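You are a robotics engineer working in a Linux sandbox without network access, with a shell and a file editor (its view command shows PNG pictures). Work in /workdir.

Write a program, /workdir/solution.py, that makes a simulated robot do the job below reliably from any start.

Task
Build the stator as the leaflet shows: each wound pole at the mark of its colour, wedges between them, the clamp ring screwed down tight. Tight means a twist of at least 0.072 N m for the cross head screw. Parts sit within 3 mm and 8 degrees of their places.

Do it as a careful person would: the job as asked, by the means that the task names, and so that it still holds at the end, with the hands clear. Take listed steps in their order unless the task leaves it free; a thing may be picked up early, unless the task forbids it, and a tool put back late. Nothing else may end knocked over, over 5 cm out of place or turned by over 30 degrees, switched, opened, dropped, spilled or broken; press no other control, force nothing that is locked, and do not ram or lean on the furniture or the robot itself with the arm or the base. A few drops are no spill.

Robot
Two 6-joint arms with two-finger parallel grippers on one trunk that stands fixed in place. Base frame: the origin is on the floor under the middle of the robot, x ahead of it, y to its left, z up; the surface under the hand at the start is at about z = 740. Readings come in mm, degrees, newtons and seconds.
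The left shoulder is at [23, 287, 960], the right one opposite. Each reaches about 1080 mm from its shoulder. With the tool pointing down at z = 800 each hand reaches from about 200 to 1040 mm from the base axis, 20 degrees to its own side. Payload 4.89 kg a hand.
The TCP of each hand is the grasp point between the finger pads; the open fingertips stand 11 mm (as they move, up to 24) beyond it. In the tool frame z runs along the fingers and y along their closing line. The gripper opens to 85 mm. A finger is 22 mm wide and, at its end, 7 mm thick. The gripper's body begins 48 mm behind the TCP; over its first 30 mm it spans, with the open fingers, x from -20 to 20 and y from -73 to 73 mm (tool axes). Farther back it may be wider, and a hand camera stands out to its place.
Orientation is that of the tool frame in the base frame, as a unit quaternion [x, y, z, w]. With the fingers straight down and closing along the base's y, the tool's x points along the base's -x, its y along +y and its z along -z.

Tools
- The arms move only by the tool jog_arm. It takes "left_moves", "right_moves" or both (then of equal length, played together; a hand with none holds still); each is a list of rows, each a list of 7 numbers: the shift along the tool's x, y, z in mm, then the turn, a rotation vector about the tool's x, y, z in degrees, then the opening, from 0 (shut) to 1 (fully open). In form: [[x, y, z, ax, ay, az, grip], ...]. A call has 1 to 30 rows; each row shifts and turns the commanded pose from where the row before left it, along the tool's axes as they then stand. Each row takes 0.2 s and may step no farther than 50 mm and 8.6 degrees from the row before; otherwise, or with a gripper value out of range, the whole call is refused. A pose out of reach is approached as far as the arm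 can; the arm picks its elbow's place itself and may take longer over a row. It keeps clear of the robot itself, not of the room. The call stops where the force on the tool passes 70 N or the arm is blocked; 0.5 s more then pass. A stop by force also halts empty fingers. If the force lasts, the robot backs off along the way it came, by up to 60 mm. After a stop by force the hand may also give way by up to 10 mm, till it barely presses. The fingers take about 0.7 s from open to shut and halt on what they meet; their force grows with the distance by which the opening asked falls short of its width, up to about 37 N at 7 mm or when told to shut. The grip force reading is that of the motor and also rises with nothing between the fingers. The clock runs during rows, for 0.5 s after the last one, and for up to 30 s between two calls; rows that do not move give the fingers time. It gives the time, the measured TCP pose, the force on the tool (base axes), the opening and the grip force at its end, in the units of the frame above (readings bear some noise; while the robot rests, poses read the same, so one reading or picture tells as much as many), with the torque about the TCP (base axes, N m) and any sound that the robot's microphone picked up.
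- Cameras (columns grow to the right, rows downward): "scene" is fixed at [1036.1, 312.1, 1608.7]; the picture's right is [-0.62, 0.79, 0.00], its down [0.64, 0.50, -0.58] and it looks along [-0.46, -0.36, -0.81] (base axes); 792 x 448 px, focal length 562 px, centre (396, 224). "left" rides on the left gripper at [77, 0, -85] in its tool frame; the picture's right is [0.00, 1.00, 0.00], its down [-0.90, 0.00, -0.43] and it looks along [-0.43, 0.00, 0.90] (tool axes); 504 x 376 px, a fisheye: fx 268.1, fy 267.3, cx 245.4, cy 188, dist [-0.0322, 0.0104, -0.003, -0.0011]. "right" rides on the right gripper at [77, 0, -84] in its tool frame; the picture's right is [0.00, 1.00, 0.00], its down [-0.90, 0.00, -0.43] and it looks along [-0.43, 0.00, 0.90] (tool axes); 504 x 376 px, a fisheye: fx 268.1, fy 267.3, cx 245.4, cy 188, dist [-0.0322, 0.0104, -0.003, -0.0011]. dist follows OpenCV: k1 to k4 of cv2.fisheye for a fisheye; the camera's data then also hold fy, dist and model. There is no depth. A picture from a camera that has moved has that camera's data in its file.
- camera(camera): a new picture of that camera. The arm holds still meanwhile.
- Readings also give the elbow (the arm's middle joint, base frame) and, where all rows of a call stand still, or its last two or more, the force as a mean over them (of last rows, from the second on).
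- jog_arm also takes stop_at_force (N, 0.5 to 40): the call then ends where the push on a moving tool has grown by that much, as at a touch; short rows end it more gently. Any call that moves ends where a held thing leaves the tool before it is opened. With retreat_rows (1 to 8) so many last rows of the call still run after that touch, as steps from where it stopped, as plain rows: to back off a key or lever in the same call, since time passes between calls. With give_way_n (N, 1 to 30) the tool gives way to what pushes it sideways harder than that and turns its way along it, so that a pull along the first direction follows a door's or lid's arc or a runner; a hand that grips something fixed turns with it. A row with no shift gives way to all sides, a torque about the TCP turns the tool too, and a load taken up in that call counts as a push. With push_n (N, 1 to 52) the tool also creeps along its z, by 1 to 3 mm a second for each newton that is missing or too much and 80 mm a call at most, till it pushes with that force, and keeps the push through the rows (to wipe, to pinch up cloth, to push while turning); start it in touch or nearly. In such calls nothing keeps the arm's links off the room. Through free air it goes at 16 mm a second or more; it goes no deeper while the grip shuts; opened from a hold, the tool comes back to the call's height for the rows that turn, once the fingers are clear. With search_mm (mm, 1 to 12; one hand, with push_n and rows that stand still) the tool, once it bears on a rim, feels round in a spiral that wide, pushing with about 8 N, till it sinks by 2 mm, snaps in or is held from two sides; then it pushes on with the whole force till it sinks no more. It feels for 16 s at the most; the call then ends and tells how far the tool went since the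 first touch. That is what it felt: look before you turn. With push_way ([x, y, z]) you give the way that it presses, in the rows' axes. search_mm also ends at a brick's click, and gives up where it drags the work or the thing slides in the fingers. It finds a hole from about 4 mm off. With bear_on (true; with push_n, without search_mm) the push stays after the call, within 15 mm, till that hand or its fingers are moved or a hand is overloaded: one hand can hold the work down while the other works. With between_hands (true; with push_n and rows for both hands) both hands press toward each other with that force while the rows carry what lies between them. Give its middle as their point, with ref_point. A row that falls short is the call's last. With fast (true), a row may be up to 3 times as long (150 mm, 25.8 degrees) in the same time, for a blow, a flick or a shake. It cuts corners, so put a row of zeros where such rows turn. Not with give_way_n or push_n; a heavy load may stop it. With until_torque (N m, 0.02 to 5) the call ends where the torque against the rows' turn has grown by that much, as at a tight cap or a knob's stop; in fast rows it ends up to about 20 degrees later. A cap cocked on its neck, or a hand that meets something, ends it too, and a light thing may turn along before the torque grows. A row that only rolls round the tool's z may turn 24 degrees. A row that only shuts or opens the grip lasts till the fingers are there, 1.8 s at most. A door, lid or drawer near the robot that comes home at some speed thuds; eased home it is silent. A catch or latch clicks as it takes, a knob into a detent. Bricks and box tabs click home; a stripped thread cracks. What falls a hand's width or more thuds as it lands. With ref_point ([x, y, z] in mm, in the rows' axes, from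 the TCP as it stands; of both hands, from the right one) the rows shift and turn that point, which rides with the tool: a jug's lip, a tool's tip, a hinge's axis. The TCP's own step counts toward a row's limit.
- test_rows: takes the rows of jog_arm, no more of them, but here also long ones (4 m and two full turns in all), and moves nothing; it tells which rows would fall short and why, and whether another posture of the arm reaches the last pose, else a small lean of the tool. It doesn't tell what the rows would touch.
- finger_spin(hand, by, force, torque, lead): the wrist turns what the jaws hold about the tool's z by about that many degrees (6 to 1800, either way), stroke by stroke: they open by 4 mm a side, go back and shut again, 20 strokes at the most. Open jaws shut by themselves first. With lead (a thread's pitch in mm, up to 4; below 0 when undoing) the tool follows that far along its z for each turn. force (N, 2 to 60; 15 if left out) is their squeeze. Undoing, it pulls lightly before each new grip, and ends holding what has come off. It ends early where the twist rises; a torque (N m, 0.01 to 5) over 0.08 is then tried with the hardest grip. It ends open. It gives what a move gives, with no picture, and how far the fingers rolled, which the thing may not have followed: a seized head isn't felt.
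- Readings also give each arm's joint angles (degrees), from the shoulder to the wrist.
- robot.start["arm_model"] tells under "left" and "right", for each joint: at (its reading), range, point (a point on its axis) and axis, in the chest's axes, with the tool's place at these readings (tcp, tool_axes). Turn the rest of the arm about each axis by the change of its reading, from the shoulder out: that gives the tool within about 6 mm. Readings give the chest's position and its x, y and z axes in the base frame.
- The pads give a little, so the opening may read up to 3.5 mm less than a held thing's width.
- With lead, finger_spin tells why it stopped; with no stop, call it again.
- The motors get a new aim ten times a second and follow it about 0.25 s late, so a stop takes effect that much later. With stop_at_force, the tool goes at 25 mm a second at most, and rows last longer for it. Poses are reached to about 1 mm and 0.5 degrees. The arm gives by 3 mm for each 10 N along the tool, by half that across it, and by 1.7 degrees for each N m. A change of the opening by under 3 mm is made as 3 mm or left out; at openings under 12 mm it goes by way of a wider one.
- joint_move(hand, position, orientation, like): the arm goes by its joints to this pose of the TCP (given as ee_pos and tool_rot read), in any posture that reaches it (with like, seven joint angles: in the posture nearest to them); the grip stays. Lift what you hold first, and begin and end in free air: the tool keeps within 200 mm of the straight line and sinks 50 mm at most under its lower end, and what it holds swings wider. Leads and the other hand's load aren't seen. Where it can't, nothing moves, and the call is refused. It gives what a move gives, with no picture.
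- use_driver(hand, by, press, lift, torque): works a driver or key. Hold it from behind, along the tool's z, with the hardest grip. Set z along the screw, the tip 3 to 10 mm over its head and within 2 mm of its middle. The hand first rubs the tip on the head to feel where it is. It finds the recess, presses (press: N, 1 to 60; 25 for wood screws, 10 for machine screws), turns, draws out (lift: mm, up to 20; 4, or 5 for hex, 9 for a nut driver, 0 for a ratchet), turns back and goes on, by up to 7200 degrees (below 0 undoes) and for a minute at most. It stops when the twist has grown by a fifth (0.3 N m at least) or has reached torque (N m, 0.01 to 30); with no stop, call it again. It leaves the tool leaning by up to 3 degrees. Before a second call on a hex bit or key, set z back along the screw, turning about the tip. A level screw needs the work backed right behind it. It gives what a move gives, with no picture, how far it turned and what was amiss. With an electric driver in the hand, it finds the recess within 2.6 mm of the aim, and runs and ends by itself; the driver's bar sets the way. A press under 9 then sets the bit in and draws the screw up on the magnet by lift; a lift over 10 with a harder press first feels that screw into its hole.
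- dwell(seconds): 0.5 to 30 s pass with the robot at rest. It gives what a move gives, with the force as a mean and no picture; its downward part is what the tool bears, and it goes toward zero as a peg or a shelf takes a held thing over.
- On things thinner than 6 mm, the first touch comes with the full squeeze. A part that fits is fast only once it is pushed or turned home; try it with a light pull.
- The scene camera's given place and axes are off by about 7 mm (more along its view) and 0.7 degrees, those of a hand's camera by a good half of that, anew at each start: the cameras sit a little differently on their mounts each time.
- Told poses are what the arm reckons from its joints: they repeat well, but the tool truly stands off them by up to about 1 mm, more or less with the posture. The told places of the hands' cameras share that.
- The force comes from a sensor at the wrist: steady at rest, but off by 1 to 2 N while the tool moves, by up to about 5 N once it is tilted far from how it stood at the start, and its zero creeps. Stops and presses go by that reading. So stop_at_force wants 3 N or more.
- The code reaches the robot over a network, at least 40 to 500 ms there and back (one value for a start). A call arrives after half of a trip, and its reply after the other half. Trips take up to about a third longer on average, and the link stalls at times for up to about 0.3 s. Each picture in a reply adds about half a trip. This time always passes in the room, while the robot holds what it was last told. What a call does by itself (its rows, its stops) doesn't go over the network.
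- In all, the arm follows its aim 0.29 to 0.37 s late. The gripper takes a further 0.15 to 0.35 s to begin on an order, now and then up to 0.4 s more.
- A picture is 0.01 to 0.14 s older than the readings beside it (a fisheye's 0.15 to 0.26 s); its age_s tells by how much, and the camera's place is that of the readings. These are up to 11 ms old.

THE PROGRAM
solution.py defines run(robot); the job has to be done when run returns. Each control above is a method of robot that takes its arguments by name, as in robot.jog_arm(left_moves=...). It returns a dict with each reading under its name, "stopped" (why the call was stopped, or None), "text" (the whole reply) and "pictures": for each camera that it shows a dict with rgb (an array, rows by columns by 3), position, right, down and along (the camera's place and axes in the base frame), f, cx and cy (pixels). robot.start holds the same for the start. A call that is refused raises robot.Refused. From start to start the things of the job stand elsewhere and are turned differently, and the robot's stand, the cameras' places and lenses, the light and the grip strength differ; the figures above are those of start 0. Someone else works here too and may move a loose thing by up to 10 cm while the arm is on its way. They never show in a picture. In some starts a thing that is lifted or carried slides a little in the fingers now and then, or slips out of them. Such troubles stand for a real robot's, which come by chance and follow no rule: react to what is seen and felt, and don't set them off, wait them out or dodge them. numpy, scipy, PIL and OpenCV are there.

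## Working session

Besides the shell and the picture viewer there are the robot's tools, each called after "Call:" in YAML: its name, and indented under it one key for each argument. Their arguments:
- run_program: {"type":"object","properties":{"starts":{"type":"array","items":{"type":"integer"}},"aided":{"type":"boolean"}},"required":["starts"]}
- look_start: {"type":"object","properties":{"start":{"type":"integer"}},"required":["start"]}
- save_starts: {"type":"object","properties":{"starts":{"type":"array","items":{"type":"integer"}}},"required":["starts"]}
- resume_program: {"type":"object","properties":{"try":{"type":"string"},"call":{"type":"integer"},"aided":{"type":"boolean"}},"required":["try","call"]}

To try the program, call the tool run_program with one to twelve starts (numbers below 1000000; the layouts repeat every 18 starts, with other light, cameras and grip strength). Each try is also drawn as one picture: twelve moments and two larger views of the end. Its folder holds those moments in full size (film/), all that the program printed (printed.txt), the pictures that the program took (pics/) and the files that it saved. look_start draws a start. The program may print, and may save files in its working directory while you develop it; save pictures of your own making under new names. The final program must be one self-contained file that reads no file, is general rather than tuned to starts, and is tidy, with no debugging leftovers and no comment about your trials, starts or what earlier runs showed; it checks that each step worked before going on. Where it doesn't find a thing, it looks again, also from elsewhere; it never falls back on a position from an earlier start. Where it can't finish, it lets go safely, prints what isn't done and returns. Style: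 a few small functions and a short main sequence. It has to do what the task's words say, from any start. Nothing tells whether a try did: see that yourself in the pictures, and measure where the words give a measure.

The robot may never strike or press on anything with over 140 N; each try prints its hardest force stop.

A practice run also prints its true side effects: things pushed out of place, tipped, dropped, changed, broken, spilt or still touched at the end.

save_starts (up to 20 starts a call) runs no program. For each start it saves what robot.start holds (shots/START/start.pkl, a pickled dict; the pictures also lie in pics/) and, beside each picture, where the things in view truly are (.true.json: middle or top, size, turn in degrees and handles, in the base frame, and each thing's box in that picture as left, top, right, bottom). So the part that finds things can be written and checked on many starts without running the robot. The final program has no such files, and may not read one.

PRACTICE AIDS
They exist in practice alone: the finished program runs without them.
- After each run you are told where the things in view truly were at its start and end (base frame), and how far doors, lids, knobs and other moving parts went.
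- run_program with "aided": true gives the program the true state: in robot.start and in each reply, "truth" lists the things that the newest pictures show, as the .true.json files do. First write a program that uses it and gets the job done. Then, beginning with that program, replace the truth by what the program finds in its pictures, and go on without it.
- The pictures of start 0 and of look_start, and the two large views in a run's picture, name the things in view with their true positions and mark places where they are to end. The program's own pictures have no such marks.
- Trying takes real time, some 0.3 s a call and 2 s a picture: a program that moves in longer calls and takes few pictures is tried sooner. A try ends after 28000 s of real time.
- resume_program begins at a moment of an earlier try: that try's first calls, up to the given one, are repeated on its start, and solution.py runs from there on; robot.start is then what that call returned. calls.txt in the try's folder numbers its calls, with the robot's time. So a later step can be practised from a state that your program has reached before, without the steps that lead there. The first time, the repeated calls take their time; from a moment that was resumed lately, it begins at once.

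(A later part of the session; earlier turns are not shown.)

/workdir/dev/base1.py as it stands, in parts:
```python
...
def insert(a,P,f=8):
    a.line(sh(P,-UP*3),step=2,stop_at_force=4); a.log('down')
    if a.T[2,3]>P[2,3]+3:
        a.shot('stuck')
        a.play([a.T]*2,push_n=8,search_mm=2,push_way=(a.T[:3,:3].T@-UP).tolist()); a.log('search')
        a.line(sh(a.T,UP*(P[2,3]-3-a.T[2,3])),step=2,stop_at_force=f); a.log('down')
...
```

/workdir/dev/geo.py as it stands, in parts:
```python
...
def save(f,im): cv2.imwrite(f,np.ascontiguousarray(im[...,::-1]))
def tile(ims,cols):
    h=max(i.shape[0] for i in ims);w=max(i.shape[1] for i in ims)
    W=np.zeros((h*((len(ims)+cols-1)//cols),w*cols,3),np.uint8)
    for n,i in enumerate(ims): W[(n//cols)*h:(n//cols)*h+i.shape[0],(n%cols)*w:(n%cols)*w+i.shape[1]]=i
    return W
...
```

Call:
run_program:
  starts: [0,1,2,3,4,5,6,7,8,9,10,11]
  aided: true

```text
start 0: the program ran to its end; ended at 21 s after 14 calls; force stops 0; side effects: none; picture: runs/018_start0/film.png
truly, at the start (base frame, mm): insulating disc middle [830.0, -200.0, 749.0], turned -5.0 degrees; red wound pole middle [822.0, -53.0, 768.0], turned -7.0 degrees; yellow wound pole middle [873.0, -108.0, 768.0], turned -88.0 degrees; blue wound pole middle [929.0, -60.0, 768.0], turned -112.0 degrees; red wound pole middle [718.0, 76.0, 768.0], turned -68.0 degrees; yellow wound pole middle [823.0, 29.0, 768.0], turned -100.0 degrees; blue wound pole middle [889.0, 43.0, 768.0], turned -84.0 degrees; slot wedge middle [500.0, 6.0, 771.0], turned -90.0 degrees; slot wedge middle [450.0, 6.0, 771.0], turned -90.0 degrees; slot wedge middle [400.0, 6.0, 771.0], turned -90.0 degrees; slot wedge middle [500.0, -44.0, 771.0],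 turned -90.0 degrees; slot wedge middle [450.0, -44.0, 771.0], turned -90.0 degrees; slot wedge middle [400.0, -44.0, 771.0], turned -90.0 degrees; clamp ring middle [405.0, -217.0, 745.0], turned 96.0 degrees; cross head screw middle [506.0, 75.0, 753.0], turned -180.0 degrees; cross head screw middle [470.0, 75.0, 753.0], turned -180.0 degrees
truly, at the end (base frame, mm): insulating disc middle [830.0, -200.0, 749.0], turned -5.0 degrees; red wound pole middle [822.0, -53.0, 768.0], turned -7.0 degrees; yellow wound pole middle [873.0, -108.0, 768.0], turned -88.0 degrees; blue wound pole middle [929.0, -60.0, 768.0], turned -112.0 degrees; red wound pole middle [718.0, 76.0, 768.0], turned -68.0 degrees; yellow wound pole middle [823.0, 29.0, 768.0], turned -100.0 degrees; blue wound pole middle [889.0, 43.0, 768.0], turned -84.0 degrees; slot wedge middle [500.0, 6.0, 771.0], turned -90.0 degrees; slot wedge middle [450.0, 6.0, 771.0], turned -90.0 degrees; slot wedge middle [400.0, 6.0, 771.0], turned -90.0 degrees; slot wedge middle [500.0, -44.0, 771.0], turned -90.0 degrees; slot wedge middle [450.0, -44.0, 771.0], turned -90.0 degrees; slot wedge middle [400.0, -44.0, 771.0], turned -90.0 degrees; clamp ring middle [405.0, -217.0, 745.0], turned 96.0 degrees

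start 1: the program ran to its end; ended at 17 s after 14 calls; force stops 0; side effects: none; picture: runs/018_start1/film.png
truly, at the start (base frame, mm): insulating disc middle [818.0, -200.0, 749.0], turned 121.0 degrees; red wound pole middle [754.0, 17.0, 768.0], turned -112.0 degrees; yellow wound pole middle [802.0, -80.0, 768.0], turned -70.0 degrees; blue wound pole middle [950.0, -95.0, 768.0], turned -57.0 degrees; red wound pole middle [862.0, -67.0, 768.0], turned -67.0 degrees; yellow wound pole middle [743.0, 95.0, 768.0], turned -119.0 degrees; blue wound pole middle [920.0, 66.0, 768.0], turned -103.0 degrees; slot wedge middle [500.0, 6.0, 771.0], turned -90.0 degrees; slot wedge middle [450.0, 6.0, 771.0], turned -90.0 degrees; slot wedge middle [400.0, 6.0, 771.0], turned -90.0 degrees; slot wedge middle [500.0, -44.0, 771.0], turned -90.0 degrees; slot wedge middle [450.0, -44.0, 771.0], turned -90.0 degrees; slot wedge middle [400.0, -44.0, 771.0], turned -90.0 degrees; clamp ring middle [453.0, -192.0, 745.0], turned -114.0 degrees; cross head screw middle [506.0, 75.0, 753.0], turned -180.0 degrees; cross head screw middle [470.0, 75.0, 753.0], turned -180.0 degrees
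truly, at the end (base frame, mm): insulating disc middle [818.0, -200.0, 749.0], turned 121.0 degrees; red wound pole middle [754.0, 17.0, 768.0], turned -112.0 degrees; yellow wound pole middle [802.0, -80.0, 768.0], turned -70.0 degrees; blue wound pole middle [950.0, -95.0, 768.0], turned -57.0 degrees; red wound pole middle [862.0, -67.0, 768.0], turned -67.0 degrees; yellow wound pole middle [743.0, 95.0, 768.0], turned -119.0 degrees; blue wound pole middle [920.0, 66.0, 768.0], turned -103.0 degrees; slot wedge middle [500.0, 6.0, 771.0], turned -90.0 degrees; slot wedge middle [450.0, 6.0, 771.0], turned -90.0 degrees; slot wedge middle [400.0, 6.0, 771.0], turned -90.0 degrees; slot wedge middle [500.0, -44.0, 771.0], turned -90.0 degrees; slot wedge middle [450.0, -44.0, 771.0], turned -90.0 degrees; slot wedge middle [400.0, -44.0, 771.0], turned -90.0 degrees; clamp ring middle [453.0, -192.0, 745.0], turned -114.0 degrees

start 2: the program ran to its end; ended at 20 s after 14 calls; force stops 0; side effects: none; picture: runs/018_start2/film.png
truly, at the start (base frame, mm): insulating disc middle [995.0, 73.0, 749.0], turned -117.0 degrees; red wound pole middle [735.0, -21.0, 768.0], turned -5.0 degrees; yellow wound pole middle [680.0, 73.0, 768.0], turned -144.0 degrees; blue wound pole middle [816.0, 243.0, 768.0], turned 13.0 degrees; red wound pole middle [838.0, 116.0, 768.0], turned -21.0 degrees; yellow wound pole middle [783.0, 95.0, 768.0], turned 3.0 degrees; blue wound pole middle [706.0, 145.0, 768.0], turned -1.0 degrees; slot wedge middle [744.0, -250.0, 771.0], turned 0.0 degrees; slot wedge middle [744.0, -300.0, 771.0], turned 0.0 degrees; slot wedge middle [744.0, -350.0, 771.0], turned 0.0 degrees; slot wedge middle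 [794.0, -250.0, 771.0], turned 0.0 degrees; slot wedge middle [794.0, -300.0, 771.0], turned 0.0 degrees; slot wedge middle [794.0, -350.0, 771.0], turned 0.0 degrees; clamp ring middle [950.0, -318.0, 745.0], turned -39.0 degrees; cross head screw middle [675.0, -280.0, 753.0], turned -90.0 degrees; cross head screw middle [675.0, -316.0, 753.0], turned -90.0 degrees
truly, at the end (base frame, mm): insulating disc middle [995.0, 73.0, 749.0], turned -117.0 degrees; red wound pole middle [735.0, -21.0, 768.0], turned -5.0 degrees; yellow wound pole middle [680.0, 73.0, 768.0], turned -144.0 degrees; blue wound pole middle [816.0, 243.0, 768.0], turned 13.0 degrees; red wound pole middle [838.0, 116.0, 768.0], turned -21.0 degrees; yellow wound pole middle [783.0, 95.0, 768.0], turned 3.0 degrees; blue wound pole middle [706.0, 145.0, 768.0], turned -1.0 degrees; slot wedge middle [744.0, -250.0, 771.0], turned 0.0 degrees; slot wedge middle [744.0, -300.0, 771.0], turned 0.0 degrees; slot wedge middle [744.0, -350.0, 771.0], turned 0.0 degrees; slot wedge middle [794.0, -250.0, 771.0], turned 0.0 degrees; slot wedge middle [794.0, -300.0, 771.0], turned 0.0 degrees; slot wedge middle [794.0, -350.0, 771.0], turned 0.0 degrees; clamp ring middle [950.0, -318.0, 745.0], turned -39.0 degrees; cross head screw middle [675.0, -280.0, 753.0], turned -90.0 degrees; cross head screw middle [675.0, -316.0, 753.0], turned -90.0 degrees

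start 3: the program ran to its end; ended at 17 s after 14 calls; force stops 0; side effects: none; picture: runs/018_start3/film.png
truly, at the start (base frame, mm): insulating disc middle [812.0, -221.0, 749.0], turned -141.0 degrees; red wound pole middle [817.0, -105.0, 768.0], turned -95.0 degrees; yellow wound pole middle [889.0, -87.0, 768.0], turned -95.0 degrees; blue wound pole middle [942.0, -69.0, 768.0], turned -83.0 degrees; red wound pole middle [743.0, 104.0, 768.0], turned -107.0 degrees; yellow wound pole middle [817.0, 9.0, 768.0], turned -75.0 degrees; blue wound pole middle [836.0, 95.0, 768.0], turned -100.0 degrees; slot wedge middle [500.0, 6.0, 771.0], turned -90.0 degrees; slot wedge middle [450.0, 6.0, 771.0], turned -90.0 degrees; slot wedge middle [400.0, 6.0, 771.0], turned -90.0 degrees; slot wedge middle [500.0, -44.0, 771.0], turned -90.0 degrees; slot wedge middle [450.0, -44.0, 771.0], turned -90.0 degrees; slot wedge middle [400.0, -44.0, 771.0], turned -90.0 degrees; clamp ring middle [432.0, -197.0, 745.0], turned 169.0 degrees; cross head screw middle [506.0, 75.0, 753.0], turned -180.0 degrees; cross head screw middle [470.0, 75.0, 753.0], turned -180.0 degrees
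truly, at the end (base frame, mm): insulating disc middle [812.0, -221.0, 749.0], turned -141.0 degrees; red wound pole middle [817.0, -105.0, 768.0], turned -95.0 degrees; yellow wound pole middle [889.0, -87.0, 768.0], turned -95.0 degrees; blue wound pole middle [942.0, -69.0, 768.0], turned -83.0 degrees; red wound pole middle [743.0, 104.0, 768.0], turned -107.0 degrees; yellow wound pole middle [817.0, 9.0, 768.0], turned -75.0 degrees; blue wound pole middle [836.0, 95.0, 768.0], turned -100.0 degrees; slot wedge middle [500.0, 6.0, 771.0], turned -90.0 degrees; slot wedge middle [450.0, 6.0, 771.0], turned -90.0 degrees; slot wedge middle [400.0, 6.0, 771.0], turned -90.0 degrees; slot wedge middle [500.0, -44.0, 771.0], turned -90.0 degrees; slot wedge middle [450.0, -44.0, 771.0], turned -90.0 degrees; slot wedge middle [400.0, -44.0, 771.0], turned -90.0 degrees; clamp ring middle [432.0, -197.0, 745.0], turned 169.0 degrees; leaflet middle [611.0, -435.0, 873.0], turned 171.0 degrees

start 4: the program ran to its end; ended at 22 s after 14 calls; force stops 0; side effects: none; picture: runs/018_start4/film.png
truly, at the start (base frame, mm): insulating disc middle [962.0, 82.0, 749.0], turned 0.0 degrees; red wound pole middle [740.0, -6.0, 768.0], turned -12.0 degrees; yellow wound pole middle [833.0, 98.0, 768.0], turned 23.0 degrees; blue wound pole middle [868.0, 216.0, 768.0], turned -4.0 degrees; red wound pole middle [652.0, -63.0, 768.0], turned 25.0 degrees; yellow wound pole middle [762.0, 113.0, 768.0], turned 5.0 degrees; blue wound pole middle [859.0, 271.0, 768.0], turned 6.0 degrees; slot wedge middle [744.0, -250.0, 771.0], turned 0.0 degrees; slot wedge middle [744.0, -300.0, 771.0], turned 0.0 degrees; slot wedge middle [744.0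, -350.0, 771.0], turned 0.0 degrees; slot wedge middle [794.0, -250.0, 771.0], turned 0.0 degrees; slot wedge middle [794.0, -300.0, 771.0], turned 0.0 degrees; slot wedge middle [794.0, -350.0, 771.0], turned 0.0 degrees; clamp ring middle [940.0, -284.0, 745.0], turned -4.0 degrees; cross head screw middle [675.0, -244.0, 753.0], turned -90.0 degrees; cross head screw middle [675.0, -280.0, 753.0], turned -90.0 degrees
truly, at the end (base frame, mm): insulating disc middle [962.0, 82.0, 749.0], turned 0.0 degrees; red wound pole middle [740.0, -6.0, 768.0], turned -12.0 degrees; yellow wound pole middle [833.0, 98.0, 768.0], turned 23.0 degrees; blue wound pole middle [868.0, 216.0, 768.0], turned -4.0 degrees; red wound pole middle [652.0, -63.0, 768.0], turned 25.0 degrees; yellow wound pole middle [762.0, 113.0, 768.0], turned 5.0 degrees; blue wound pole middle [859.0, 271.0, 768.0], turned 6.0 degrees; slot wedge middle [744.0, -250.0, 771.0], turned 0.0 degrees; slot wedge middle [744.0, -300.0, 771.0], turned 0.0 degrees; slot wedge middle [744.0, -350.0, 771.0], turned 0.0 degrees; slot wedge middle [794.0, -250.0, 771.0], turned 0.0 degrees; slot wedge middle [794.0, -300.0, 771.0], turned 0.0 degrees; slot wedge middle [794.0, -350.0, 771.0], turned 0.0 degrees; clamp ring middle [940.0, -284.0, 745.0], turned -4.0 degrees

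start 5: the program ran to its end; ended at 16 s after 14 calls; force stops 0; side effects: none; picture: runs/018_start5/film.png
truly, at the start (base frame, mm): insulating disc middle [881.0, -196.0, 749.0], turned -129.0 degrees; red wound pole middle [840.0, -71.0, 768.0], turned -74.0 degrees; yellow wound pole middle [918.0, -78.0, 768.0], turned -109.0 degrees; blue wound pole middle [1020.0, -71.0, 768.0], turned -93.0 degrees; red wound pole middle [790.0, 53.0, 768.0], turned -5.0 degrees; yellow wound pole middle [905.0, 65.0, 768.0], turned -83.0 degrees; blue wound pole middle [981.0, 22.0, 768.0], turned -100.0 degrees; slot wedge middle [550.0, 5.0, 771.0], turned -90.0 degrees; slot wedge middle [500.0, 5.0, 771.0], turned -90.0 degrees; slot wedge middle [450.0, 5.0, 771.0], turned -90.0 degrees; slot wedge middle [550.0, -45.0, 771.0], turned -90.0 degrees; slot wedge middle [500.0, -45.0, 771.0], turned -90.0 degrees; slot wedge middle [450.0, -45.0, 771.0], turned -90.0 degrees; clamp ring middle [501.0, -207.0, 745.0], turned -120.0 degrees; cross head screw middle [556.0, 75.0, 753.0], turned 180.0 degrees; cross head screw middle [520.0, 75.0, 753.0], turned 180.0 degrees
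truly, at the end (base frame, mm): insulating disc middle [881.0, -196.0, 749.0], turned -129.0 degrees; red wound pole middle [840.0, -71.0, 768.0], turned -74.0 degrees; yellow wound pole middle [918.0, -78.0, 768.0], turned -109.0 degrees; blue wound pole middle [1020.0, -71.0, 768.0], turned -93.0 degrees; red wound pole middle [790.0, 53.0, 768.0], turned -5.0 degrees; yellow wound pole middle [905.0, 65.0, 768.0], turned -83.0 degrees; blue wound pole middle [981.0, 22.0, 768.0], turned -100.0 degrees; slot wedge middle [550.0, 5.0, 771.0], turned -90.0 degrees; slot wedge middle [500.0, 5.0, 771.0], turned -90.0 degrees; slot wedge middle [450.0, 5.0, 771.0], turned -90.0 degrees; slot wedge middle [550.0, -45.0, 771.0], turned -90.0 degrees; slot wedge middle [500.0, -45.0, 771.0], turned -90.0 degrees; slot wedge middle [450.0, -45.0, 771.0], turned -90.0 degrees; clamp ring middle [501.0, -207.0, 745.0], turned -120.0 degrees

start 6: the program ran to its end; ended at 22 s after 14 calls; force stops 0; side effects: none; picture: runs/018_start6/film.png
truly, at the start (base frame, mm): insulating disc middle [926.0, 73.0, 749.0], turned 135.0 degrees; red wound pole middle [703.0, -10.0, 768.0], turned 17.0 degrees; yellow wound pole middle [802.0, 149.0, 768.0], turned -11.0 degrees; blue wound pole middle [824.0, 250.0, 768.0], turned -1.0 degrees; red wound pole middle [792.0, 59.0, 768.0], turned 5.0 degrees; yellow wound pole middle [733.0, 68.0, 768.0], turned 56.0 degrees; blue wound pole middle [738.0, 219.0, 768.0], turned 7.0 degrees; slot wedge middle [744.0, -250.0, 771.0], turned 0.0 degrees; slot wedge middle [744.0, -300.0, 771.0], turned 0.0 degrees; slot wedge middle [744.0, -350.0, 771.0], turned 0.0 degrees; slot wedge middle [794.0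, -250.0, 771.0], turned 0.0 degrees; slot wedge middle [794.0, -300.0, 771.0], turned 0.0 degrees; slot wedge middle [794.0, -350.0, 771.0], turned 0.0 degrees; clamp ring middle [942.0, -299.0, 745.0], turned -24.0 degrees; cross head screw middle [675.0, -244.0, 753.0], turned -90.0 degrees; cross head screw middle [675.0, -280.0, 753.0], turned -90.0 degrees
truly, at the end (base frame, mm): insulating disc middle [926.0, 73.0, 749.0], turned 135.0 degrees; red wound pole middle [703.0, -10.0, 768.0], turned 17.0 degrees; yellow wound pole middle [802.0, 149.0, 768.0], turned -11.0 degrees; blue wound pole middle [824.0, 250.0, 768.0], turned -1.0 degrees; red wound pole middle [792.0, 59.0, 768.0], turned 5.0 degrees; yellow wound pole middle [733.0, 68.0, 768.0], turned 56.0 degrees; blue wound pole middle [738.0, 219.0, 768.0], turned 7.0 degrees; slot wedge middle [744.0, -250.0, 771.0], turned 0.0 degrees; slot wedge middle [744.0, -300.0, 771.0], turned 0.0 degrees; slot wedge middle [744.0, -350.0, 771.0], turned 0.0 degrees; slot wedge middle [794.0, -250.0, 771.0], turned 0.0 degrees; slot wedge middle [794.0, -300.0, 771.0], turned 0.0 degrees; slot wedge middle [794.0, -350.0, 771.0], turned 0.0 degrees; clamp ring middle [942.0, -299.0, 745.0], turned -24.0 degrees

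start 7: the program ran to its end; ended at 17 s after 14 calls; force stops 0; side effects: none; picture: runs/018_start7/film.png
truly, at the start (base frame, mm): insulating disc middle [698.0, 54.0, 749.0], turned -167.0 degrees; red wound pole middle [815.0, -69.0, 768.0], turned -75.0 degrees; yellow wound pole middle [885.0, -75.0, 768.0], turned -20.0 degrees; blue wound pole middle [991.0, -68.0, 768.0], turned -65.0 degrees; red wound pole middle [816.0, 12.0, 768.0], turned -84.0 degrees; yellow wound pole middle [875.0, 51.0, 768.0], turned -63.0 degrees; blue wound pole middle [992.0, -9.0, 768.0], turned -28.0 degrees; slot wedge middle [500.0, 5.0, 771.0], turned -90.0 degrees; slot wedge middle [450.0, 5.0, 771.0], turned -90.0 degrees; slot wedge middle [400.0, 5.0, 771.0], turned -90.0 degrees; slot wedge middle [500.0, -45.0, 771.0], turned -90.0 degrees; slot wedge middle [450.0, -45.0, 771.0], turned -90.0 degrees; slot wedge middle [400.0, -45.0, 771.0], turned -90.0 degrees; clamp ring middle [428.0, -200.0, 745.0], turned -111.0 degrees; cross head screw middle [506.0, 75.0, 753.0], turned 180.0 degrees; cross head screw middle [470.0, 75.0, 753.0], turned 180.0 degrees
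truly, at the end (base frame, mm): insulating disc middle [698.0, 54.0, 749.0], turned -167.0 degrees; red wound pole middle [815.0, -69.0, 768.0], turned -75.0 degrees; yellow wound pole middle [885.0, -75.0, 768.0], turned -20.0 degrees; blue wound pole middle [991.0, -68.0, 768.0], turned -65.0 degrees; red wound pole middle [816.0, 12.0, 768.0], turned -84.0 degrees; yellow wound pole middle [875.0, 51.0, 768.0], turned -63.0 degrees; blue wound pole middle [992.0, -9.0, 768.0], turned -28.0 degrees; slot wedge middle [500.0, 5.0, 771.0], turned -90.0 degrees; slot wedge middle [450.0, 5.0, 771.0], turned -90.0 degrees; slot wedge middle [400.0, 5.0, 771.0], turned -90.0 degrees; slot wedge middle [500.0, -45.0, 771.0], turned -90.0 degrees; slot wedge middle [450.0, -45.0, 771.0], turned -90.0 degrees; slot wedge middle [400.0, -45.0, 771.0], turned -90.0 degrees; clamp ring middle [428.0, -200.0, 745.0], turned -111.0 degrees

start 8: the program ran to its end; ended at 19 s after 14 calls; force stops 0; side effects: none; picture: runs/018_start8/film.png
truly, at the start (base frame, mm): insulating disc middle [920.0, 74.0, 749.0], turned -99.0 degrees; red wound pole middle [811.0, 83.0, 768.0], turned 4.0 degrees; yellow wound pole middle [828.0, 157.0, 768.0], turned -175.0 degrees; blue wound pole middle [867.0, 252.0, 768.0], turned -95.0 degrees; red wound pole middle [727.0, -56.0, 768.0], turned 20.0 degrees; yellow wound pole middle [765.0, 150.0, 768.0], turned 42.0 degrees; blue wound pole middle [660.0, 103.0, 768.0], turned 81.0 degrees; slot wedge middle [745.0, -250.0, 771.0], turned 0.0 degrees; slot wedge middle [745.0, -300.0, 771.0], turned 0.0 degrees; slot wedge middle [745.0, -350.0, 771.0], turned 0.0 degrees; slot wedge middle [795.0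, -250.0, 771.0], turned 0.0 degrees; slot wedge middle [795.0, -300.0, 771.0], turned 0.0 degrees; slot wedge middle [795.0, -350.0, 771.0], turned 0.0 degrees; clamp ring middle [919.0, -361.0, 745.0], turned 170.0 degrees; cross head screw middle [675.0, -280.0, 753.0], turned -90.0 degrees; cross head screw middle [675.0, -316.0, 753.0], turned -90.0 degrees
truly, at the end (base frame, mm): insulating disc middle [920.0, 74.0, 749.0], turned -99.0 degrees; red wound pole middle [811.0, 83.0, 768.0], turned 4.0 degrees; yellow wound pole middle [828.0, 157.0, 768.0], turned -175.0 degrees; blue wound pole middle [867.0, 252.0, 768.0], turned -95.0 degrees; red wound pole middle [727.0, -56.0, 768.0], turned 20.0 degrees; yellow wound pole middle [765.0, 150.0, 768.0], turned 42.0 degrees; blue wound pole middle [660.0, 103.0, 768.0], turned 81.0 degrees; slot wedge middle [745.0, -250.0, 771.0], turned 0.0 degrees; slot wedge middle [745.0, -300.0, 771.0], turned 0.0 degrees; slot wedge middle [745.0, -350.0, 771.0], turned 0.0 degrees; slot wedge middle [795.0, -250.0, 771.0], turned 0.0 degrees; slot wedge middle [795.0, -300.0, 771.0], turned 0.0 degrees; slot wedge middle [795.0, -350.0, 771.0], turned 0.0 degrees; clamp ring middle [919.0, -361.0, 745.0], turned 170.0 degrees; cross head screw middle [675.0, -280.0, 753.0], turned -90.0 degrees; cross head screw middle [675.0, -316.0, 753.0], turned -90.0 degrees

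start 9: the program ran to its end; ended at 19 s after 14 calls; force stops 0; side effects: none; picture: runs/018_start9/film.png
truly, at the start (base frame, mm): insulating disc middle [941.0, 81.0, 749.0], turned -81.0 degrees; red wound pole middle [710.0, 2.0, 768.0], turned -28.0 degrees; yellow wound pole middle [697.0, 119.0, 768.0], turned 31.0 degrees; blue wound pole middle [815.0, 110.0, 768.0], turned -9.0 degrees; red wound pole middle [846.0, 42.0, 768.0], turned 8.0 degrees; yellow wound pole middle [692.0, 62.0, 768.0], turned 0.0 degrees; blue wound pole middle [843.0, 256.0, 768.0], turned -6.0 degrees; slot wedge middle [745.0, -250.0, 771.0], turned 0.0 degrees; slot wedge middle [745.0, -300.0, 771.0], turned 0.0 degrees; slot wedge middle [745.0, -350.0, 771.0], turned 0.0 degrees; slot wedge middle [795.0, -250.0, 771.0], turned 0.0 degrees; slot wedge middle [795.0, -300.0, 771.0], turned 0.0 degrees; slot wedge middle [795.0, -350.0, 771.0], turned 0.0 degrees; clamp ring middle [940.0, -287.0, 745.0], turned -28.0 degrees; cross head screw middle [675.0, -244.0, 753.0], turned -90.0 degrees; cross head screw middle [675.0, -280.0, 753.0], turned -90.0 degrees
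truly, at the end (base frame, mm): insulating disc middle [941.0, 81.0, 749.0], turned -81.0 degrees; red wound pole middle [710.0, 2.0, 768.0], turned -28.0 degrees; yellow wound pole middle [697.0, 119.0, 768.0], turned 31.0 degrees; blue wound pole middle [815.0, 110.0, 768.0], turned -9.0 degrees; red wound pole middle [846.0, 42.0, 768.0], turned 8.0 degrees; yellow wound pole middle [692.0, 62.0, 768.0], turned 0.0 degrees; blue wound pole middle [843.0, 256.0, 768.0], turned -6.0 degrees; slot wedge middle [745.0, -250.0, 771.0], turned 0.0 degrees; slot wedge middle [745.0, -300.0, 771.0], turned 0.0 degrees; slot wedge middle [745.0, -350.0, 771.0], turned 0.0 degrees; slot wedge middle [795.0, -250.0, 771.0], turned 0.0 degrees; slot wedge middle [795.0, -300.0, 771.0], turned 0.0 degrees; slot wedge middle [795.0, -350.0, 771.0], turned 0.0 degrees; clamp ring middle [940.0, -287.0, 745.0], turned -28.0 degrees

start 10: the program ran to its end; ended at 17 s after 14 calls; force stops 0; side effects: none; picture: runs/018_start10/film.png
truly, at the start (base frame, mm): insulating disc middle [822.0, -206.0, 749.0], turned -178.0 degrees; red wound pole middle [695.0, 35.0, 768.0], turned -104.0 degrees; yellow wound pole middle [861.0, -85.0, 768.0], turned -84.0 degrees; blue wound pole middle [839.0, 47.0, 768.0], turned 175.0 degrees; red wound pole middle [791.0, -20.0, 768.0], turned 137.0 degrees; yellow wound pole middle [892.0, 24.0, 768.0], turned -99.0 degrees; blue wound pole middle [988.0, 36.0, 768.0], turned -122.0 degrees; slot wedge middle [500.0, 5.0, 771.0], turned -90.0 degrees; slot wedge middle [450.0, 5.0, 771.0], turned -90.0 degrees; slot wedge middle [400.0, 5.0, 771.0], turned -90.0 degrees; slot wedge middle [500.0,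 -45.0, 771.0], turned -90.0 degrees; slot wedge middle [450.0, -45.0, 771.0], turned -90.0 degrees; slot wedge middle [400.0, -45.0, 771.0], turned -90.0 degrees; clamp ring middle [460.0, -191.0, 745.0], turned -119.0 degrees; cross head screw middle [506.0, 75.0, 753.0], turned 180.0 degrees; cross head screw middle [470.0, 75.0, 753.0], turned 180.0 degrees
truly, at the end (base frame, mm): insulating disc middle [822.0, -206.0, 749.0], turned -178.0 degrees; red wound pole middle [695.0, 35.0, 768.0], turned -104.0 degrees; yellow wound pole middle [861.0, -85.0, 768.0], turned -84.0 degrees; blue wound pole middle [839.0, 47.0, 768.0], turned 175.0 degrees; red wound pole middle [791.0, -20.0, 768.0], turned 137.0 degrees; yellow wound pole middle [892.0, 24.0, 768.0], turned -99.0 degrees; blue wound pole middle [988.0, 36.0, 768.0], turned -122.0 degrees; slot wedge middle [500.0, 5.0, 771.0], turned -90.0 degrees; slot wedge middle [450.0, 5.0, 771.0], turned -90.0 degrees; slot wedge middle [400.0, 5.0, 771.0], turned -90.0 degrees; slot wedge middle [500.0, -45.0, 771.0], turned -90.0 degrees; slot wedge middle [450.0, -45.0, 771.0], turned -90.0 degrees; slot wedge middle [400.0, -45.0, 771.0], turned -90.0 degrees; clamp ring middle [460.0, -191.0, 745.0], turned -119.0 degrees; cross head screw middle [470.0, 75.0, 753.0], turned 180.0 degrees; cross head screw middle [434.0, 75.0, 753.0], turned 180.0 degrees

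start 11: the program ran to its end; ended at 21 s after 14 calls; force stops 0; side effects: none; picture: runs/018_start11/film.png
truly, at the start (base frame, mm): insulating disc middle [986.0, 197.0, 749.0], turned 180.0 degrees; red wound pole middle [839.0, 154.0, 768.0], turned -122.0 degrees; yellow wound pole middle [855.0, 221.0, 768.0], turned 10.0 degrees; blue wound pole middle [841.0, 343.0, 768.0], turned 6.0 degrees; red wound pole middle [671.0, 86.0, 768.0], turned 49.0 degrees; yellow wound pole middle [782.0, 230.0, 768.0], turned 24.0 degrees; blue wound pole middle [711.0, 179.0, 768.0], turned -26.0 degrees; slot wedge middle [744.0, -150.0, 771.0], turned 0.0 degrees; slot wedge middle [744.0, -200.0, 771.0], turned 0.0 degrees; slot wedge middle [744.0, -250.0, 771.0], turned 0.0 degrees; slot wedge middle [794.0, -150.0, 771.0], turned 0.0 degrees; slot wedge middle [794.0, -200.0, 771.0], turned 0.0 degrees; slot wedge middle [794.0, -250.0, 771.0], turned 0.0 degrees; clamp ring middle [939.0, -198.0, 745.0], turned -30.0 degrees; cross screwdriver middle [927.0, 294.0, 848.0], turned -109.0 degrees
truly, at the end (base frame, mm): insulating disc middle [986.0, 197.0, 749.0], turned 180.0 degrees; red wound pole middle [839.0, 154.0, 768.0], turned -122.0 degrees; yellow wound pole middle [855.0, 221.0, 768.0], turned 10.0 degrees; blue wound pole middle [841.0, 343.0, 768.0], turned 6.0 degrees; red wound pole middle [671.0, 86.0, 768.0], turned 49.0 degrees; yellow wound pole middle [782.0, 230.0, 768.0], turned 24.0 degrees; blue wound pole middle [711.0, 179.0, 768.0], turned -26.0 degrees; slot wedge middle [744.0, -150.0, 771.0], turned 0.0 degrees; slot wedge middle [744.0, -200.0, 771.0], turned 0.0 degrees; slot wedge middle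 [744.0, -250.0, 771.0], turned 0.0 degrees; slot wedge middle [794.0, -150.0, 771.0], turned 0.0 degrees; slot wedge middle [794.0, -200.0, 771.0], turned 0.0 degrees; slot wedge middle [794.0, -250.0, 771.0], turned 0.0 degrees; clamp ring middle [939.0, -198.0, 745.0], turned -30.0 degrees
```

Call:
run_program:
  starts: [12,13,14,15,16,17]
  aided: true

```text
start 12: the program ran to its end; ended at 18 s after 14 calls; force stops 0; side effects: none; picture: runs/019_start12/film.png
truly, at the start (base frame, mm): insulating disc middle [852.0, -177.0, 749.0], turned 178.0 degrees; red wound pole middle [706.0, 62.0, 768.0], turned -77.0 degrees; yellow wound pole middle [871.0, -57.0, 768.0], turned -102.0 degrees; blue wound pole middle [816.0, -77.0, 768.0], turned -84.0 degrees; red wound pole middle [758.0, 17.0, 768.0], turned -94.0 degrees; yellow wound pole middle [866.0, 15.0, 768.0], turned -64.0 degrees; blue wound pole middle [964.0, -121.0, 768.0], turned -88.0 degrees; slot wedge middle [500.0, 5.0, 771.0], turned -90.0 degrees; slot wedge middle [450.0, 5.0, 771.0], turned -90.0 degrees; slot wedge middle [400.0, 5.0, 771.0], turned -90.0 degrees; slot wedge middle [500.0, -45.0, 771.0], turned -90.0 degrees; slot wedge middle [450.0, -45.0, 771.0], turned -90.0 degrees; slot wedge middle [400.0, -45.0, 771.0], turned -90.0 degrees; clamp ring middle [436.0, -205.0, 745.0], turned -109.0 degrees; cross head screw middle [506.0, 75.0, 753.0], turned 180.0 degrees; cross head screw middle [470.0, 75.0, 753.0], turned 180.0 degrees
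truly, at the end (base frame, mm): insulating disc middle [852.0, -177.0, 749.0], turned 178.0 degrees; red wound pole middle [706.0, 62.0, 768.0], turned -77.0 degrees; yellow wound pole middle [871.0, -57.0, 768.0], turned -102.0 degrees; blue wound pole middle [816.0, -77.0, 768.0], turned -84.0 degrees; red wound pole middle [758.0, 17.0, 768.0], turned -94.0 degrees; yellow wound pole middle [866.0, 15.0, 768.0], turned -64.0 degrees; blue wound pole middle [964.0, -121.0, 768.0], turned -88.0 degrees; slot wedge middle [500.0, 5.0, 771.0], turned -90.0 degrees; slot wedge middle [450.0, 5.0, 771.0], turned -90.0 degrees; slot wedge middle [400.0, 5.0, 771.0], turned -90.0 degrees; slot wedge middle [500.0, -45.0, 771.0], turned -90.0 degrees; slot wedge middle [450.0, -45.0, 771.0], turned -90.0 degrees; slot wedge middle [400.0, -45.0, 771.0], turned -90.0 degrees; clamp ring middle [436.0, -205.0, 745.0], turned -109.0 degrees; cross head screw middle [506.0, 75.0, 753.0], turned 180.0 degrees; cross head screw middle [470.0, 75.0, 753.0], turned 180.0 degrees

start 13: the program ran to its end; ended at 17 s after 14 calls; force stops 0; side effects: none; picture: runs/019_start13/film.png
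truly, at the start (base frame, mm): insulating disc middle [837.0, -196.0, 749.0], turned -156.0 degrees; red wound pole middle [701.0, 44.0, 768.0], turned -85.0 degrees; yellow wound pole middle [810.0, -72.0, 768.0], turned -97.0 degrees; blue wound pole middle [942.0, -73.0, 768.0], turned -70.0 degrees; red wound pole middle [693.0, 98.0, 768.0], turned -78.0 degrees; yellow wound pole middle [885.0, -78.0, 768.0], turned -79.0 degrees; blue wound pole middle [861.0, -7.0, 768.0], turned -130.0 degrees; slot wedge middle [500.0, 6.0, 771.0], turned -90.0 degrees; slot wedge middle [450.0, 6.0, 771.0], turned -90.0 degrees; slot wedge middle [400.0, 6.0, 771.0], turned -90.0 degrees; slot wedge middle [500.0, -44.0, 771.0], turned -90.0 degrees; slot wedge middle [450.0, -44.0, 771.0], turned -90.0 degrees; slot wedge middle [400.0, -44.0, 771.0], turned -90.0 degrees; clamp ring middle [456.0, -197.0, 745.0], turned -110.0 degrees; cross head screw middle [506.0, 75.0, 753.0], turned -180.0 degrees; cross head screw middle [470.0, 75.0, 753.0], turned -180.0 degrees
truly, at the end (base frame, mm): insulating disc middle [837.0, -196.0, 749.0], turned -156.0 degrees; red wound pole middle [701.0, 44.0, 768.0], turned -85.0 degrees; yellow wound pole middle [810.0, -72.0, 768.0], turned -97.0 degrees; blue wound pole middle [942.0, -73.0, 768.0], turned -70.0 degrees; red wound pole middle [693.0, 98.0, 768.0], turned -78.0 degrees; yellow wound pole middle [885.0, -78.0, 768.0], turned -79.0 degrees; blue wound pole middle [861.0, -7.0, 768.0], turned -130.0 degrees; slot wedge middle [500.0, 6.0, 771.0], turned -90.0 degrees; slot wedge middle [450.0, 6.0, 771.0], turned -90.0 degrees; slot wedge middle [400.0, 6.0, 771.0], turned -90.0 degrees; slot wedge middle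 [500.0, -44.0, 771.0], turned -90.0 degrees; slot wedge middle [450.0, -44.0, 771.0], turned -90.0 degrees; slot wedge middle [400.0, -44.0, 771.0], turned -90.0 degrees; clamp ring middle [456.0, -197.0, 745.0], turned -110.0 degrees; cross head screw middle [506.0, 75.0, 753.0], turned -180.0 degrees; cross head screw middle [470.0, 75.0, 753.0], turned -180.0 degrees

start 14: the program ran to its end; ended at 23 s after 14 calls; force stops 0; side effects: none; picture: runs/019_start14/film.png
truly, at the start (base frame, mm): insulating disc middle [905.0, -214.0, 749.0], turned 87.0 degrees; red wound pole middle [792.0, -36.0, 768.0], turned -102.0 degrees; yellow wound pole middle [854.0, 13.0, 768.0], turned -100.0 degrees; blue wound pole middle [1051.0, -140.0, 768.0], turned -76.0 degrees; red wound pole middle [741.0, 56.0, 768.0], turned -94.0 degrees; yellow wound pole middle [861.0, -77.0, 768.0], turned -119.0 degrees; blue wound pole middle [995.0, 29.0, 768.0], turned -112.0 degrees; slot wedge middle [550.0, -44.0, 771.0], turned -90.0 degrees; slot wedge middle [500.0, -44.0, 771.0], turned -90.0 degrees; slot wedge middle [450.0, -44.0, 771.0], turned -90.0 degrees; slot wedge middle [550.0, -94.0, 771.0], turned -90.0 degrees; slot wedge middle [500.0, -94.0, 771.0], turned -90.0 degrees; slot wedge middle [450.0, -94.0, 771.0], turned -90.0 degrees; clamp ring middle [502.0, -243.0, 745.0], turned -128.0 degrees; cross head screw middle [556.0, 25.0, 753.0], turned -180.0 degrees; cross head screw middle [520.0, 25.0, 753.0], turned -180.0 degrees
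truly, at the end (base frame, mm): insulating disc middle [905.0, -214.0, 749.0], turned 87.0 degrees; red wound pole middle [792.0, -36.0, 768.0], turned -102.0 degrees; yellow wound pole middle [854.0, 13.0, 768.0], turned -100.0 degrees; blue wound pole middle [1051.0, -140.0, 768.0], turned -76.0 degrees; red wound pole middle [741.0, 56.0, 768.0], turned -94.0 degrees; yellow wound pole middle [861.0, -77.0, 768.0], turned -119.0 degrees; blue wound pole middle [995.0, 29.0, 768.0], turned -112.0 degrees; slot wedge middle [550.0, -44.0, 771.0], turned -90.0 degrees; slot wedge middle [500.0, -44.0, 771.0], turned -90.0 degrees; slot wedge middle [450.0, -44.0, 771.0], turned -90.0 degrees; slot wedge middle [550.0, -94.0, 771.0], turned -90.0 degrees; slot wedge middle [500.0, -94.0, 771.0], turned -90.0 degrees; slot wedge middle [450.0, -94.0, 771.0], turned -90.0 degrees; clamp ring middle [502.0, -243.0, 745.0], turned -128.0 degrees

start 15: the program ran to its end; ended at 20 s after 14 calls; force stops 0; side effects: none; picture: runs/019_start15/film.png
truly, at the start (base frame, mm): insulating disc middle [833.0, -225.0, 749.0], turned 164.0 degrees; red wound pole middle [817.0, -115.0, 768.0], turned -18.0 degrees; yellow wound pole middle [873.0, -123.0, 768.0], turned -105.0 degrees; blue wound pole middle [949.0, -128.0, 768.0], turned -137.0 degrees; red wound pole middle [806.0, -33.0, 768.0], turned -67.0 degrees; yellow wound pole middle [844.0, 37.0, 768.0], turned -20.0 degrees; blue wound pole middle [994.0, -58.0, 768.0], turned -92.0 degrees; slot wedge middle [500.0, -44.0, 771.0], turned -90.0 degrees; slot wedge middle [450.0, -44.0, 771.0], turned -90.0 degrees; slot wedge middle [400.0, -44.0, 771.0], turned -90.0 degrees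; slot wedge middle [500.0, -94.0, 771.0], turned -90.0 degrees; slot wedge middle [450.0, -94.0, 771.0], turned -90.0 degrees; slot wedge middle [400.0, -94.0, 771.0], turned -90.0 degrees; clamp ring middle [452.0, -231.0, 745.0], turned -161.0 degrees; cross head screw middle [506.0, 25.0, 753.0], turned -180.0 degrees; cross head screw middle [470.0, 25.0, 753.0], turned -180.0 degrees
truly, at the end (base frame, mm): insulating disc middle [833.0, -225.0, 749.0], turned 164.0 degrees; red wound pole middle [817.0, -115.0, 768.0], turned -18.0 degrees; yellow wound pole middle [873.0, -123.0, 768.0], turned -105.0 degrees; blue wound pole middle [949.0, -128.0, 768.0], turned -137.0 degrees; red wound pole middle [806.0, -33.0, 768.0], turned -67.0 degrees; yellow wound pole middle [844.0, 37.0, 768.0], turned -20.0 degrees; blue wound pole middle [994.0, -58.0, 768.0], turned -92.0 degrees; slot wedge middle [500.0, -44.0, 771.0], turned -90.0 degrees; slot wedge middle [450.0, -44.0, 771.0], turned -90.0 degrees; slot wedge middle [400.0, -44.0, 771.0], turned -90.0 degrees; slot wedge middle [500.0, -94.0, 771.0], turned -90.0 degrees; slot wedge middle [450.0, -94.0, 771.0], turned -90.0 degrees; slot wedge middle [400.0, -94.0, 771.0], turned -90.0 degrees; clamp ring middle [452.0, -231.0, 745.0], turned -161.0 degrees

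start 16: the program ran to its end; ended at 18 s after 14 calls; force stops 0; side effects: none; picture: runs/019_start16/film.png
truly, at the start (base frame, mm): insulating disc middle [841.0, -176.0, 749.0], turned 177.0 degrees; red wound pole middle [815.0, -89.0, 768.0], turned -101.0 degrees; yellow wound pole middle [892.0, -85.0, 768.0], turned -113.0 degrees; blue wound pole middle [949.0, -69.0, 768.0], turned -104.0 degrees; red wound pole middle [730.0, 17.0, 768.0], turned -77.0 degrees; yellow wound pole middle [859.0, 91.0, 768.0], turned -95.0 degrees; blue wound pole middle [979.0, 20.0, 768.0], turned -53.0 degrees; slot wedge middle [500.0, 6.0, 771.0], turned -90.0 degrees; slot wedge middle [450.0, 6.0, 771.0], turned -90.0 degrees; slot wedge middle [400.0, 6.0, 771.0], turned -90.0 degrees; slot wedge middle [500.0, -44.0, 771.0], turned -90.0 degrees; slot wedge middle [450.0, -44.0, 771.0], turned -90.0 degrees; slot wedge middle [400.0, -44.0, 771.0], turned -90.0 degrees; clamp ring middle [418.0, -259.0, 745.0], turned 153.0 degrees; cross head screw middle [506.0, 75.0, 753.0], turned -180.0 degrees; cross head screw middle [470.0, 75.0, 753.0], turned -180.0 degrees
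truly, at the end (base frame, mm): insulating disc middle [841.0, -176.0, 749.0], turned 177.0 degrees; red wound pole middle [815.0, -89.0, 768.0], turned -101.0 degrees; yellow wound pole middle [892.0, -85.0, 768.0], turned -113.0 degrees; blue wound pole middle [949.0, -69.0, 768.0], turned -104.0 degrees; red wound pole middle [730.0, 17.0, 768.0], turned -77.0 degrees; yellow wound pole middle [859.0, 91.0, 768.0], turned -95.0 degrees; blue wound pole middle [979.0, 20.0, 768.0], turned -53.0 degrees; slot wedge middle [500.0, 6.0, 771.0], turned -90.0 degrees; slot wedge middle [450.0, 6.0, 771.0], turned -90.0 degrees; slot wedge middle [400.0, 6.0, 771.0], turned -90.0 degrees; slot wedge middle [500.0, -44.0, 771.0], turned -90.0 degrees; slot wedge middle [450.0, -44.0, 771.0], turned -90.0 degrees; slot wedge middle [400.0, -44.0, 771.0], turned -90.0 degrees; clamp ring middle [418.0, -259.0, 745.0], turned 153.0 degrees

start 17: the program ran to its end; ended at 23 s after 14 calls; force stops 0; side effects: none; picture: runs/019_start17/film.png
truly, at the start (base frame, mm): insulating disc middle [857.0, -221.0, 749.0], turned -1.0 degrees; red wound pole middle [705.0, 27.0, 768.0], turned -101.0 degrees; yellow wound pole middle [812.0, -111.0, 768.0], turned 74.0 degrees; blue wound pole middle [936.0, -90.0, 768.0], turned -99.0 degrees; red wound pole middle [813.0, -1.0, 768.0], turned -96.0 degrees; yellow wound pole middle [902.0, 41.0, 768.0], turned -59.0 degrees; blue wound pole middle [957.0, 3.0, 768.0], turned 100.0 degrees; slot wedge middle [500.0, 5.0, 771.0], turned -90.0 degrees; slot wedge middle [450.0, 5.0, 771.0], turned -90.0 degrees; slot wedge middle [400.0, 5.0, 771.0], turned -90.0 degrees; slot wedge middle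 [500.0, -45.0, 771.0], turned -90.0 degrees; slot wedge middle [450.0, -45.0, 771.0], turned -90.0 degrees; slot wedge middle [400.0, -45.0, 771.0], turned -90.0 degrees; clamp ring middle [423.0, -192.0, 745.0], turned -116.0 degrees; cross head screw middle [506.0, 75.0, 753.0], turned 180.0 degrees; cross head screw middle [470.0, 75.0, 753.0], turned 180.0 degrees
truly, at the end (base frame, mm): insulating disc middle [857.0, -221.0, 749.0], turned -1.0 degrees; red wound pole middle [705.0, 27.0, 768.0], turned -101.0 degrees; yellow wound pole middle [812.0, -111.0, 768.0], turned 74.0 degrees; blue wound pole middle [936.0, -90.0, 768.0], turned -99.0 degrees; red wound pole middle [813.0, -1.0, 768.0], turned -96.0 degrees; yellow wound pole middle [902.0, 41.0, 768.0], turned -59.0 degrees; blue wound pole middle [957.0, 3.0, 768.0], turned 100.0 degrees; slot wedge middle [500.0, 5.0, 771.0], turned -90.0 degrees; slot wedge middle [450.0, 5.0, 771.0], turned -90.0 degrees; slot wedge middle [400.0, 5.0, 771.0], turned -90.0 degrees; slot wedge middle [500.0, -45.0, 771.0], turned -90.0 degrees; slot wedge middle [450.0, -45.0, 771.0], turned -90.0 degrees; slot wedge middle [400.0, -45.0, 771.0], turned -90.0 degrees; clamp ring middle [423.0, -192.0, 745.0], turned -116.0 degrees; leaflet middle [628.0, -429.0, 873.0], turned 173.0 degrees
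```

```bash
cd /workdir; cat > dev/data.py <<'EOF'
import glob,pickle,json,numpy as np
def survey(i):
    d=glob.glob(f'/workdir/runs/01[89]_start{i}')[0]
    return pickle.load(open(d+'/shots.pkl','rb'))
def truths(i):
    T={}
    for s in survey(i):
        for t in s['truth'] or []: T[(t['name'],tuple(np.round(np.array(t['centre'])/12)))]=t
    for f in glob.glob(f'/workdir/shots/{i}/pics/*.true.json'):
        d=json.load(open(f)); d=d if isinstance(d,list) else d.get('things',d)
        for t in d: T[(t['name'],tuple(np.round(np.array(t['centre'])/12)))]=t
    L=[]
    for t in T.values():
        if not any(t['name']==u['name'] and np.linalg.norm(np.subtract(t['centre'],u['centre']))<15 for u in L): L.append(t)
    return L
def jig(i):
    W=np.mean([t['centre'][:2] for t in truths(i) if 'wedge' in t['name']],0); y=[t['yaw'] for t in truths(i) if 'wedge' in t['name']][0]
    return (W+[210,-95.5],0) if abs(y+90)<5 else (W+[95.5,210],90)
EOF
python - <<'EOF'
import sys; sys.path.insert(0,'/workdir/dev')
from geo import *; from data import *
for i in range(18): print(i,jig(i),len(truths(i)),[ (t['name'][:9],t['centre']) for t in truths(i) if 'leaf' in t['name'] or 'driver' in t['name']])
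save('/tmp/a.png',tile([s['rgb'] for i in (0,4) for s in survey(i)],3))
EOF
```

```text
0 (array([ 660. , -114.5]), 0) 18 [('cross scr', [945.0, -177.0, 848.0]), ('leaflet', [732.0, -439.0, 873.0])]
1 (array([ 660. , -114.5]), 0) 18 [('cross scr', [945.0, -177.0, 848.0]), ('leaflet', [706.0, -434.0, 873.0])]
2 (array([864.5, -90. ]), 90) 17 []
3 (array([ 660. , -114.5]), 0) 18 [('cross scr', [945.0, -177.0, 848.0]), ('leaflet', [611.0, -435.0, 873.0])]
4 (array([864.5, -90. ]), 90) 16 []
5 (array([ 710. , -115.5]), 0) 18 [('cross scr', [995.0, -177.0, 848.0]), ('leaflet', [703.0, -442.0, 873.0])]
6 (array([864.5, -90. ]), 90) 16 []
7 (array([ 660. , -115.5]), 0) 18 [('cross scr', [945.0, -177.0, 848.0]), ('leaflet', [669.0, -432.0, 873.0])]
8 (array([865.5, -90. ]), 90) 17 []
9 (array([865.5, -90. ]), 90) 16 []
10 (array([ 660. , -115.5]), 0) 17 []
11 (array([864.5,  10. ]), 90) 17 [('cross scr', [927.0, 294.0, 848.0])]
12 (array([ 660. , -115.5]), 0) 16 []
13 (array([ 660. , -114.5]), 0) 16 []
14 (array([ 710. , -164.5]), 0) 18 [('cross scr', [995.0, -227.0, 848.0]), ('leaflet', [686.0, -486.0, 873.0])]
15 (array([ 660. , -164.5]), 0) 18 [('cross scr', [945.0, -227.0, 848.0]), ('leaflet', [680.0, -451.0, 873.0])]
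16 (array([ 660. , -114.5]), 0) 19 [('cross scr', [945.0, -177.0, 848.0]), ('leaflet', [781.0, -384.0, 873.0])]
17 (array([ 660. , -115.5]), 0) 18 [('cross scr', [945.0, -177.0, 848.0]), ('leaflet', [628.0, -429.0, 873.0])]
```

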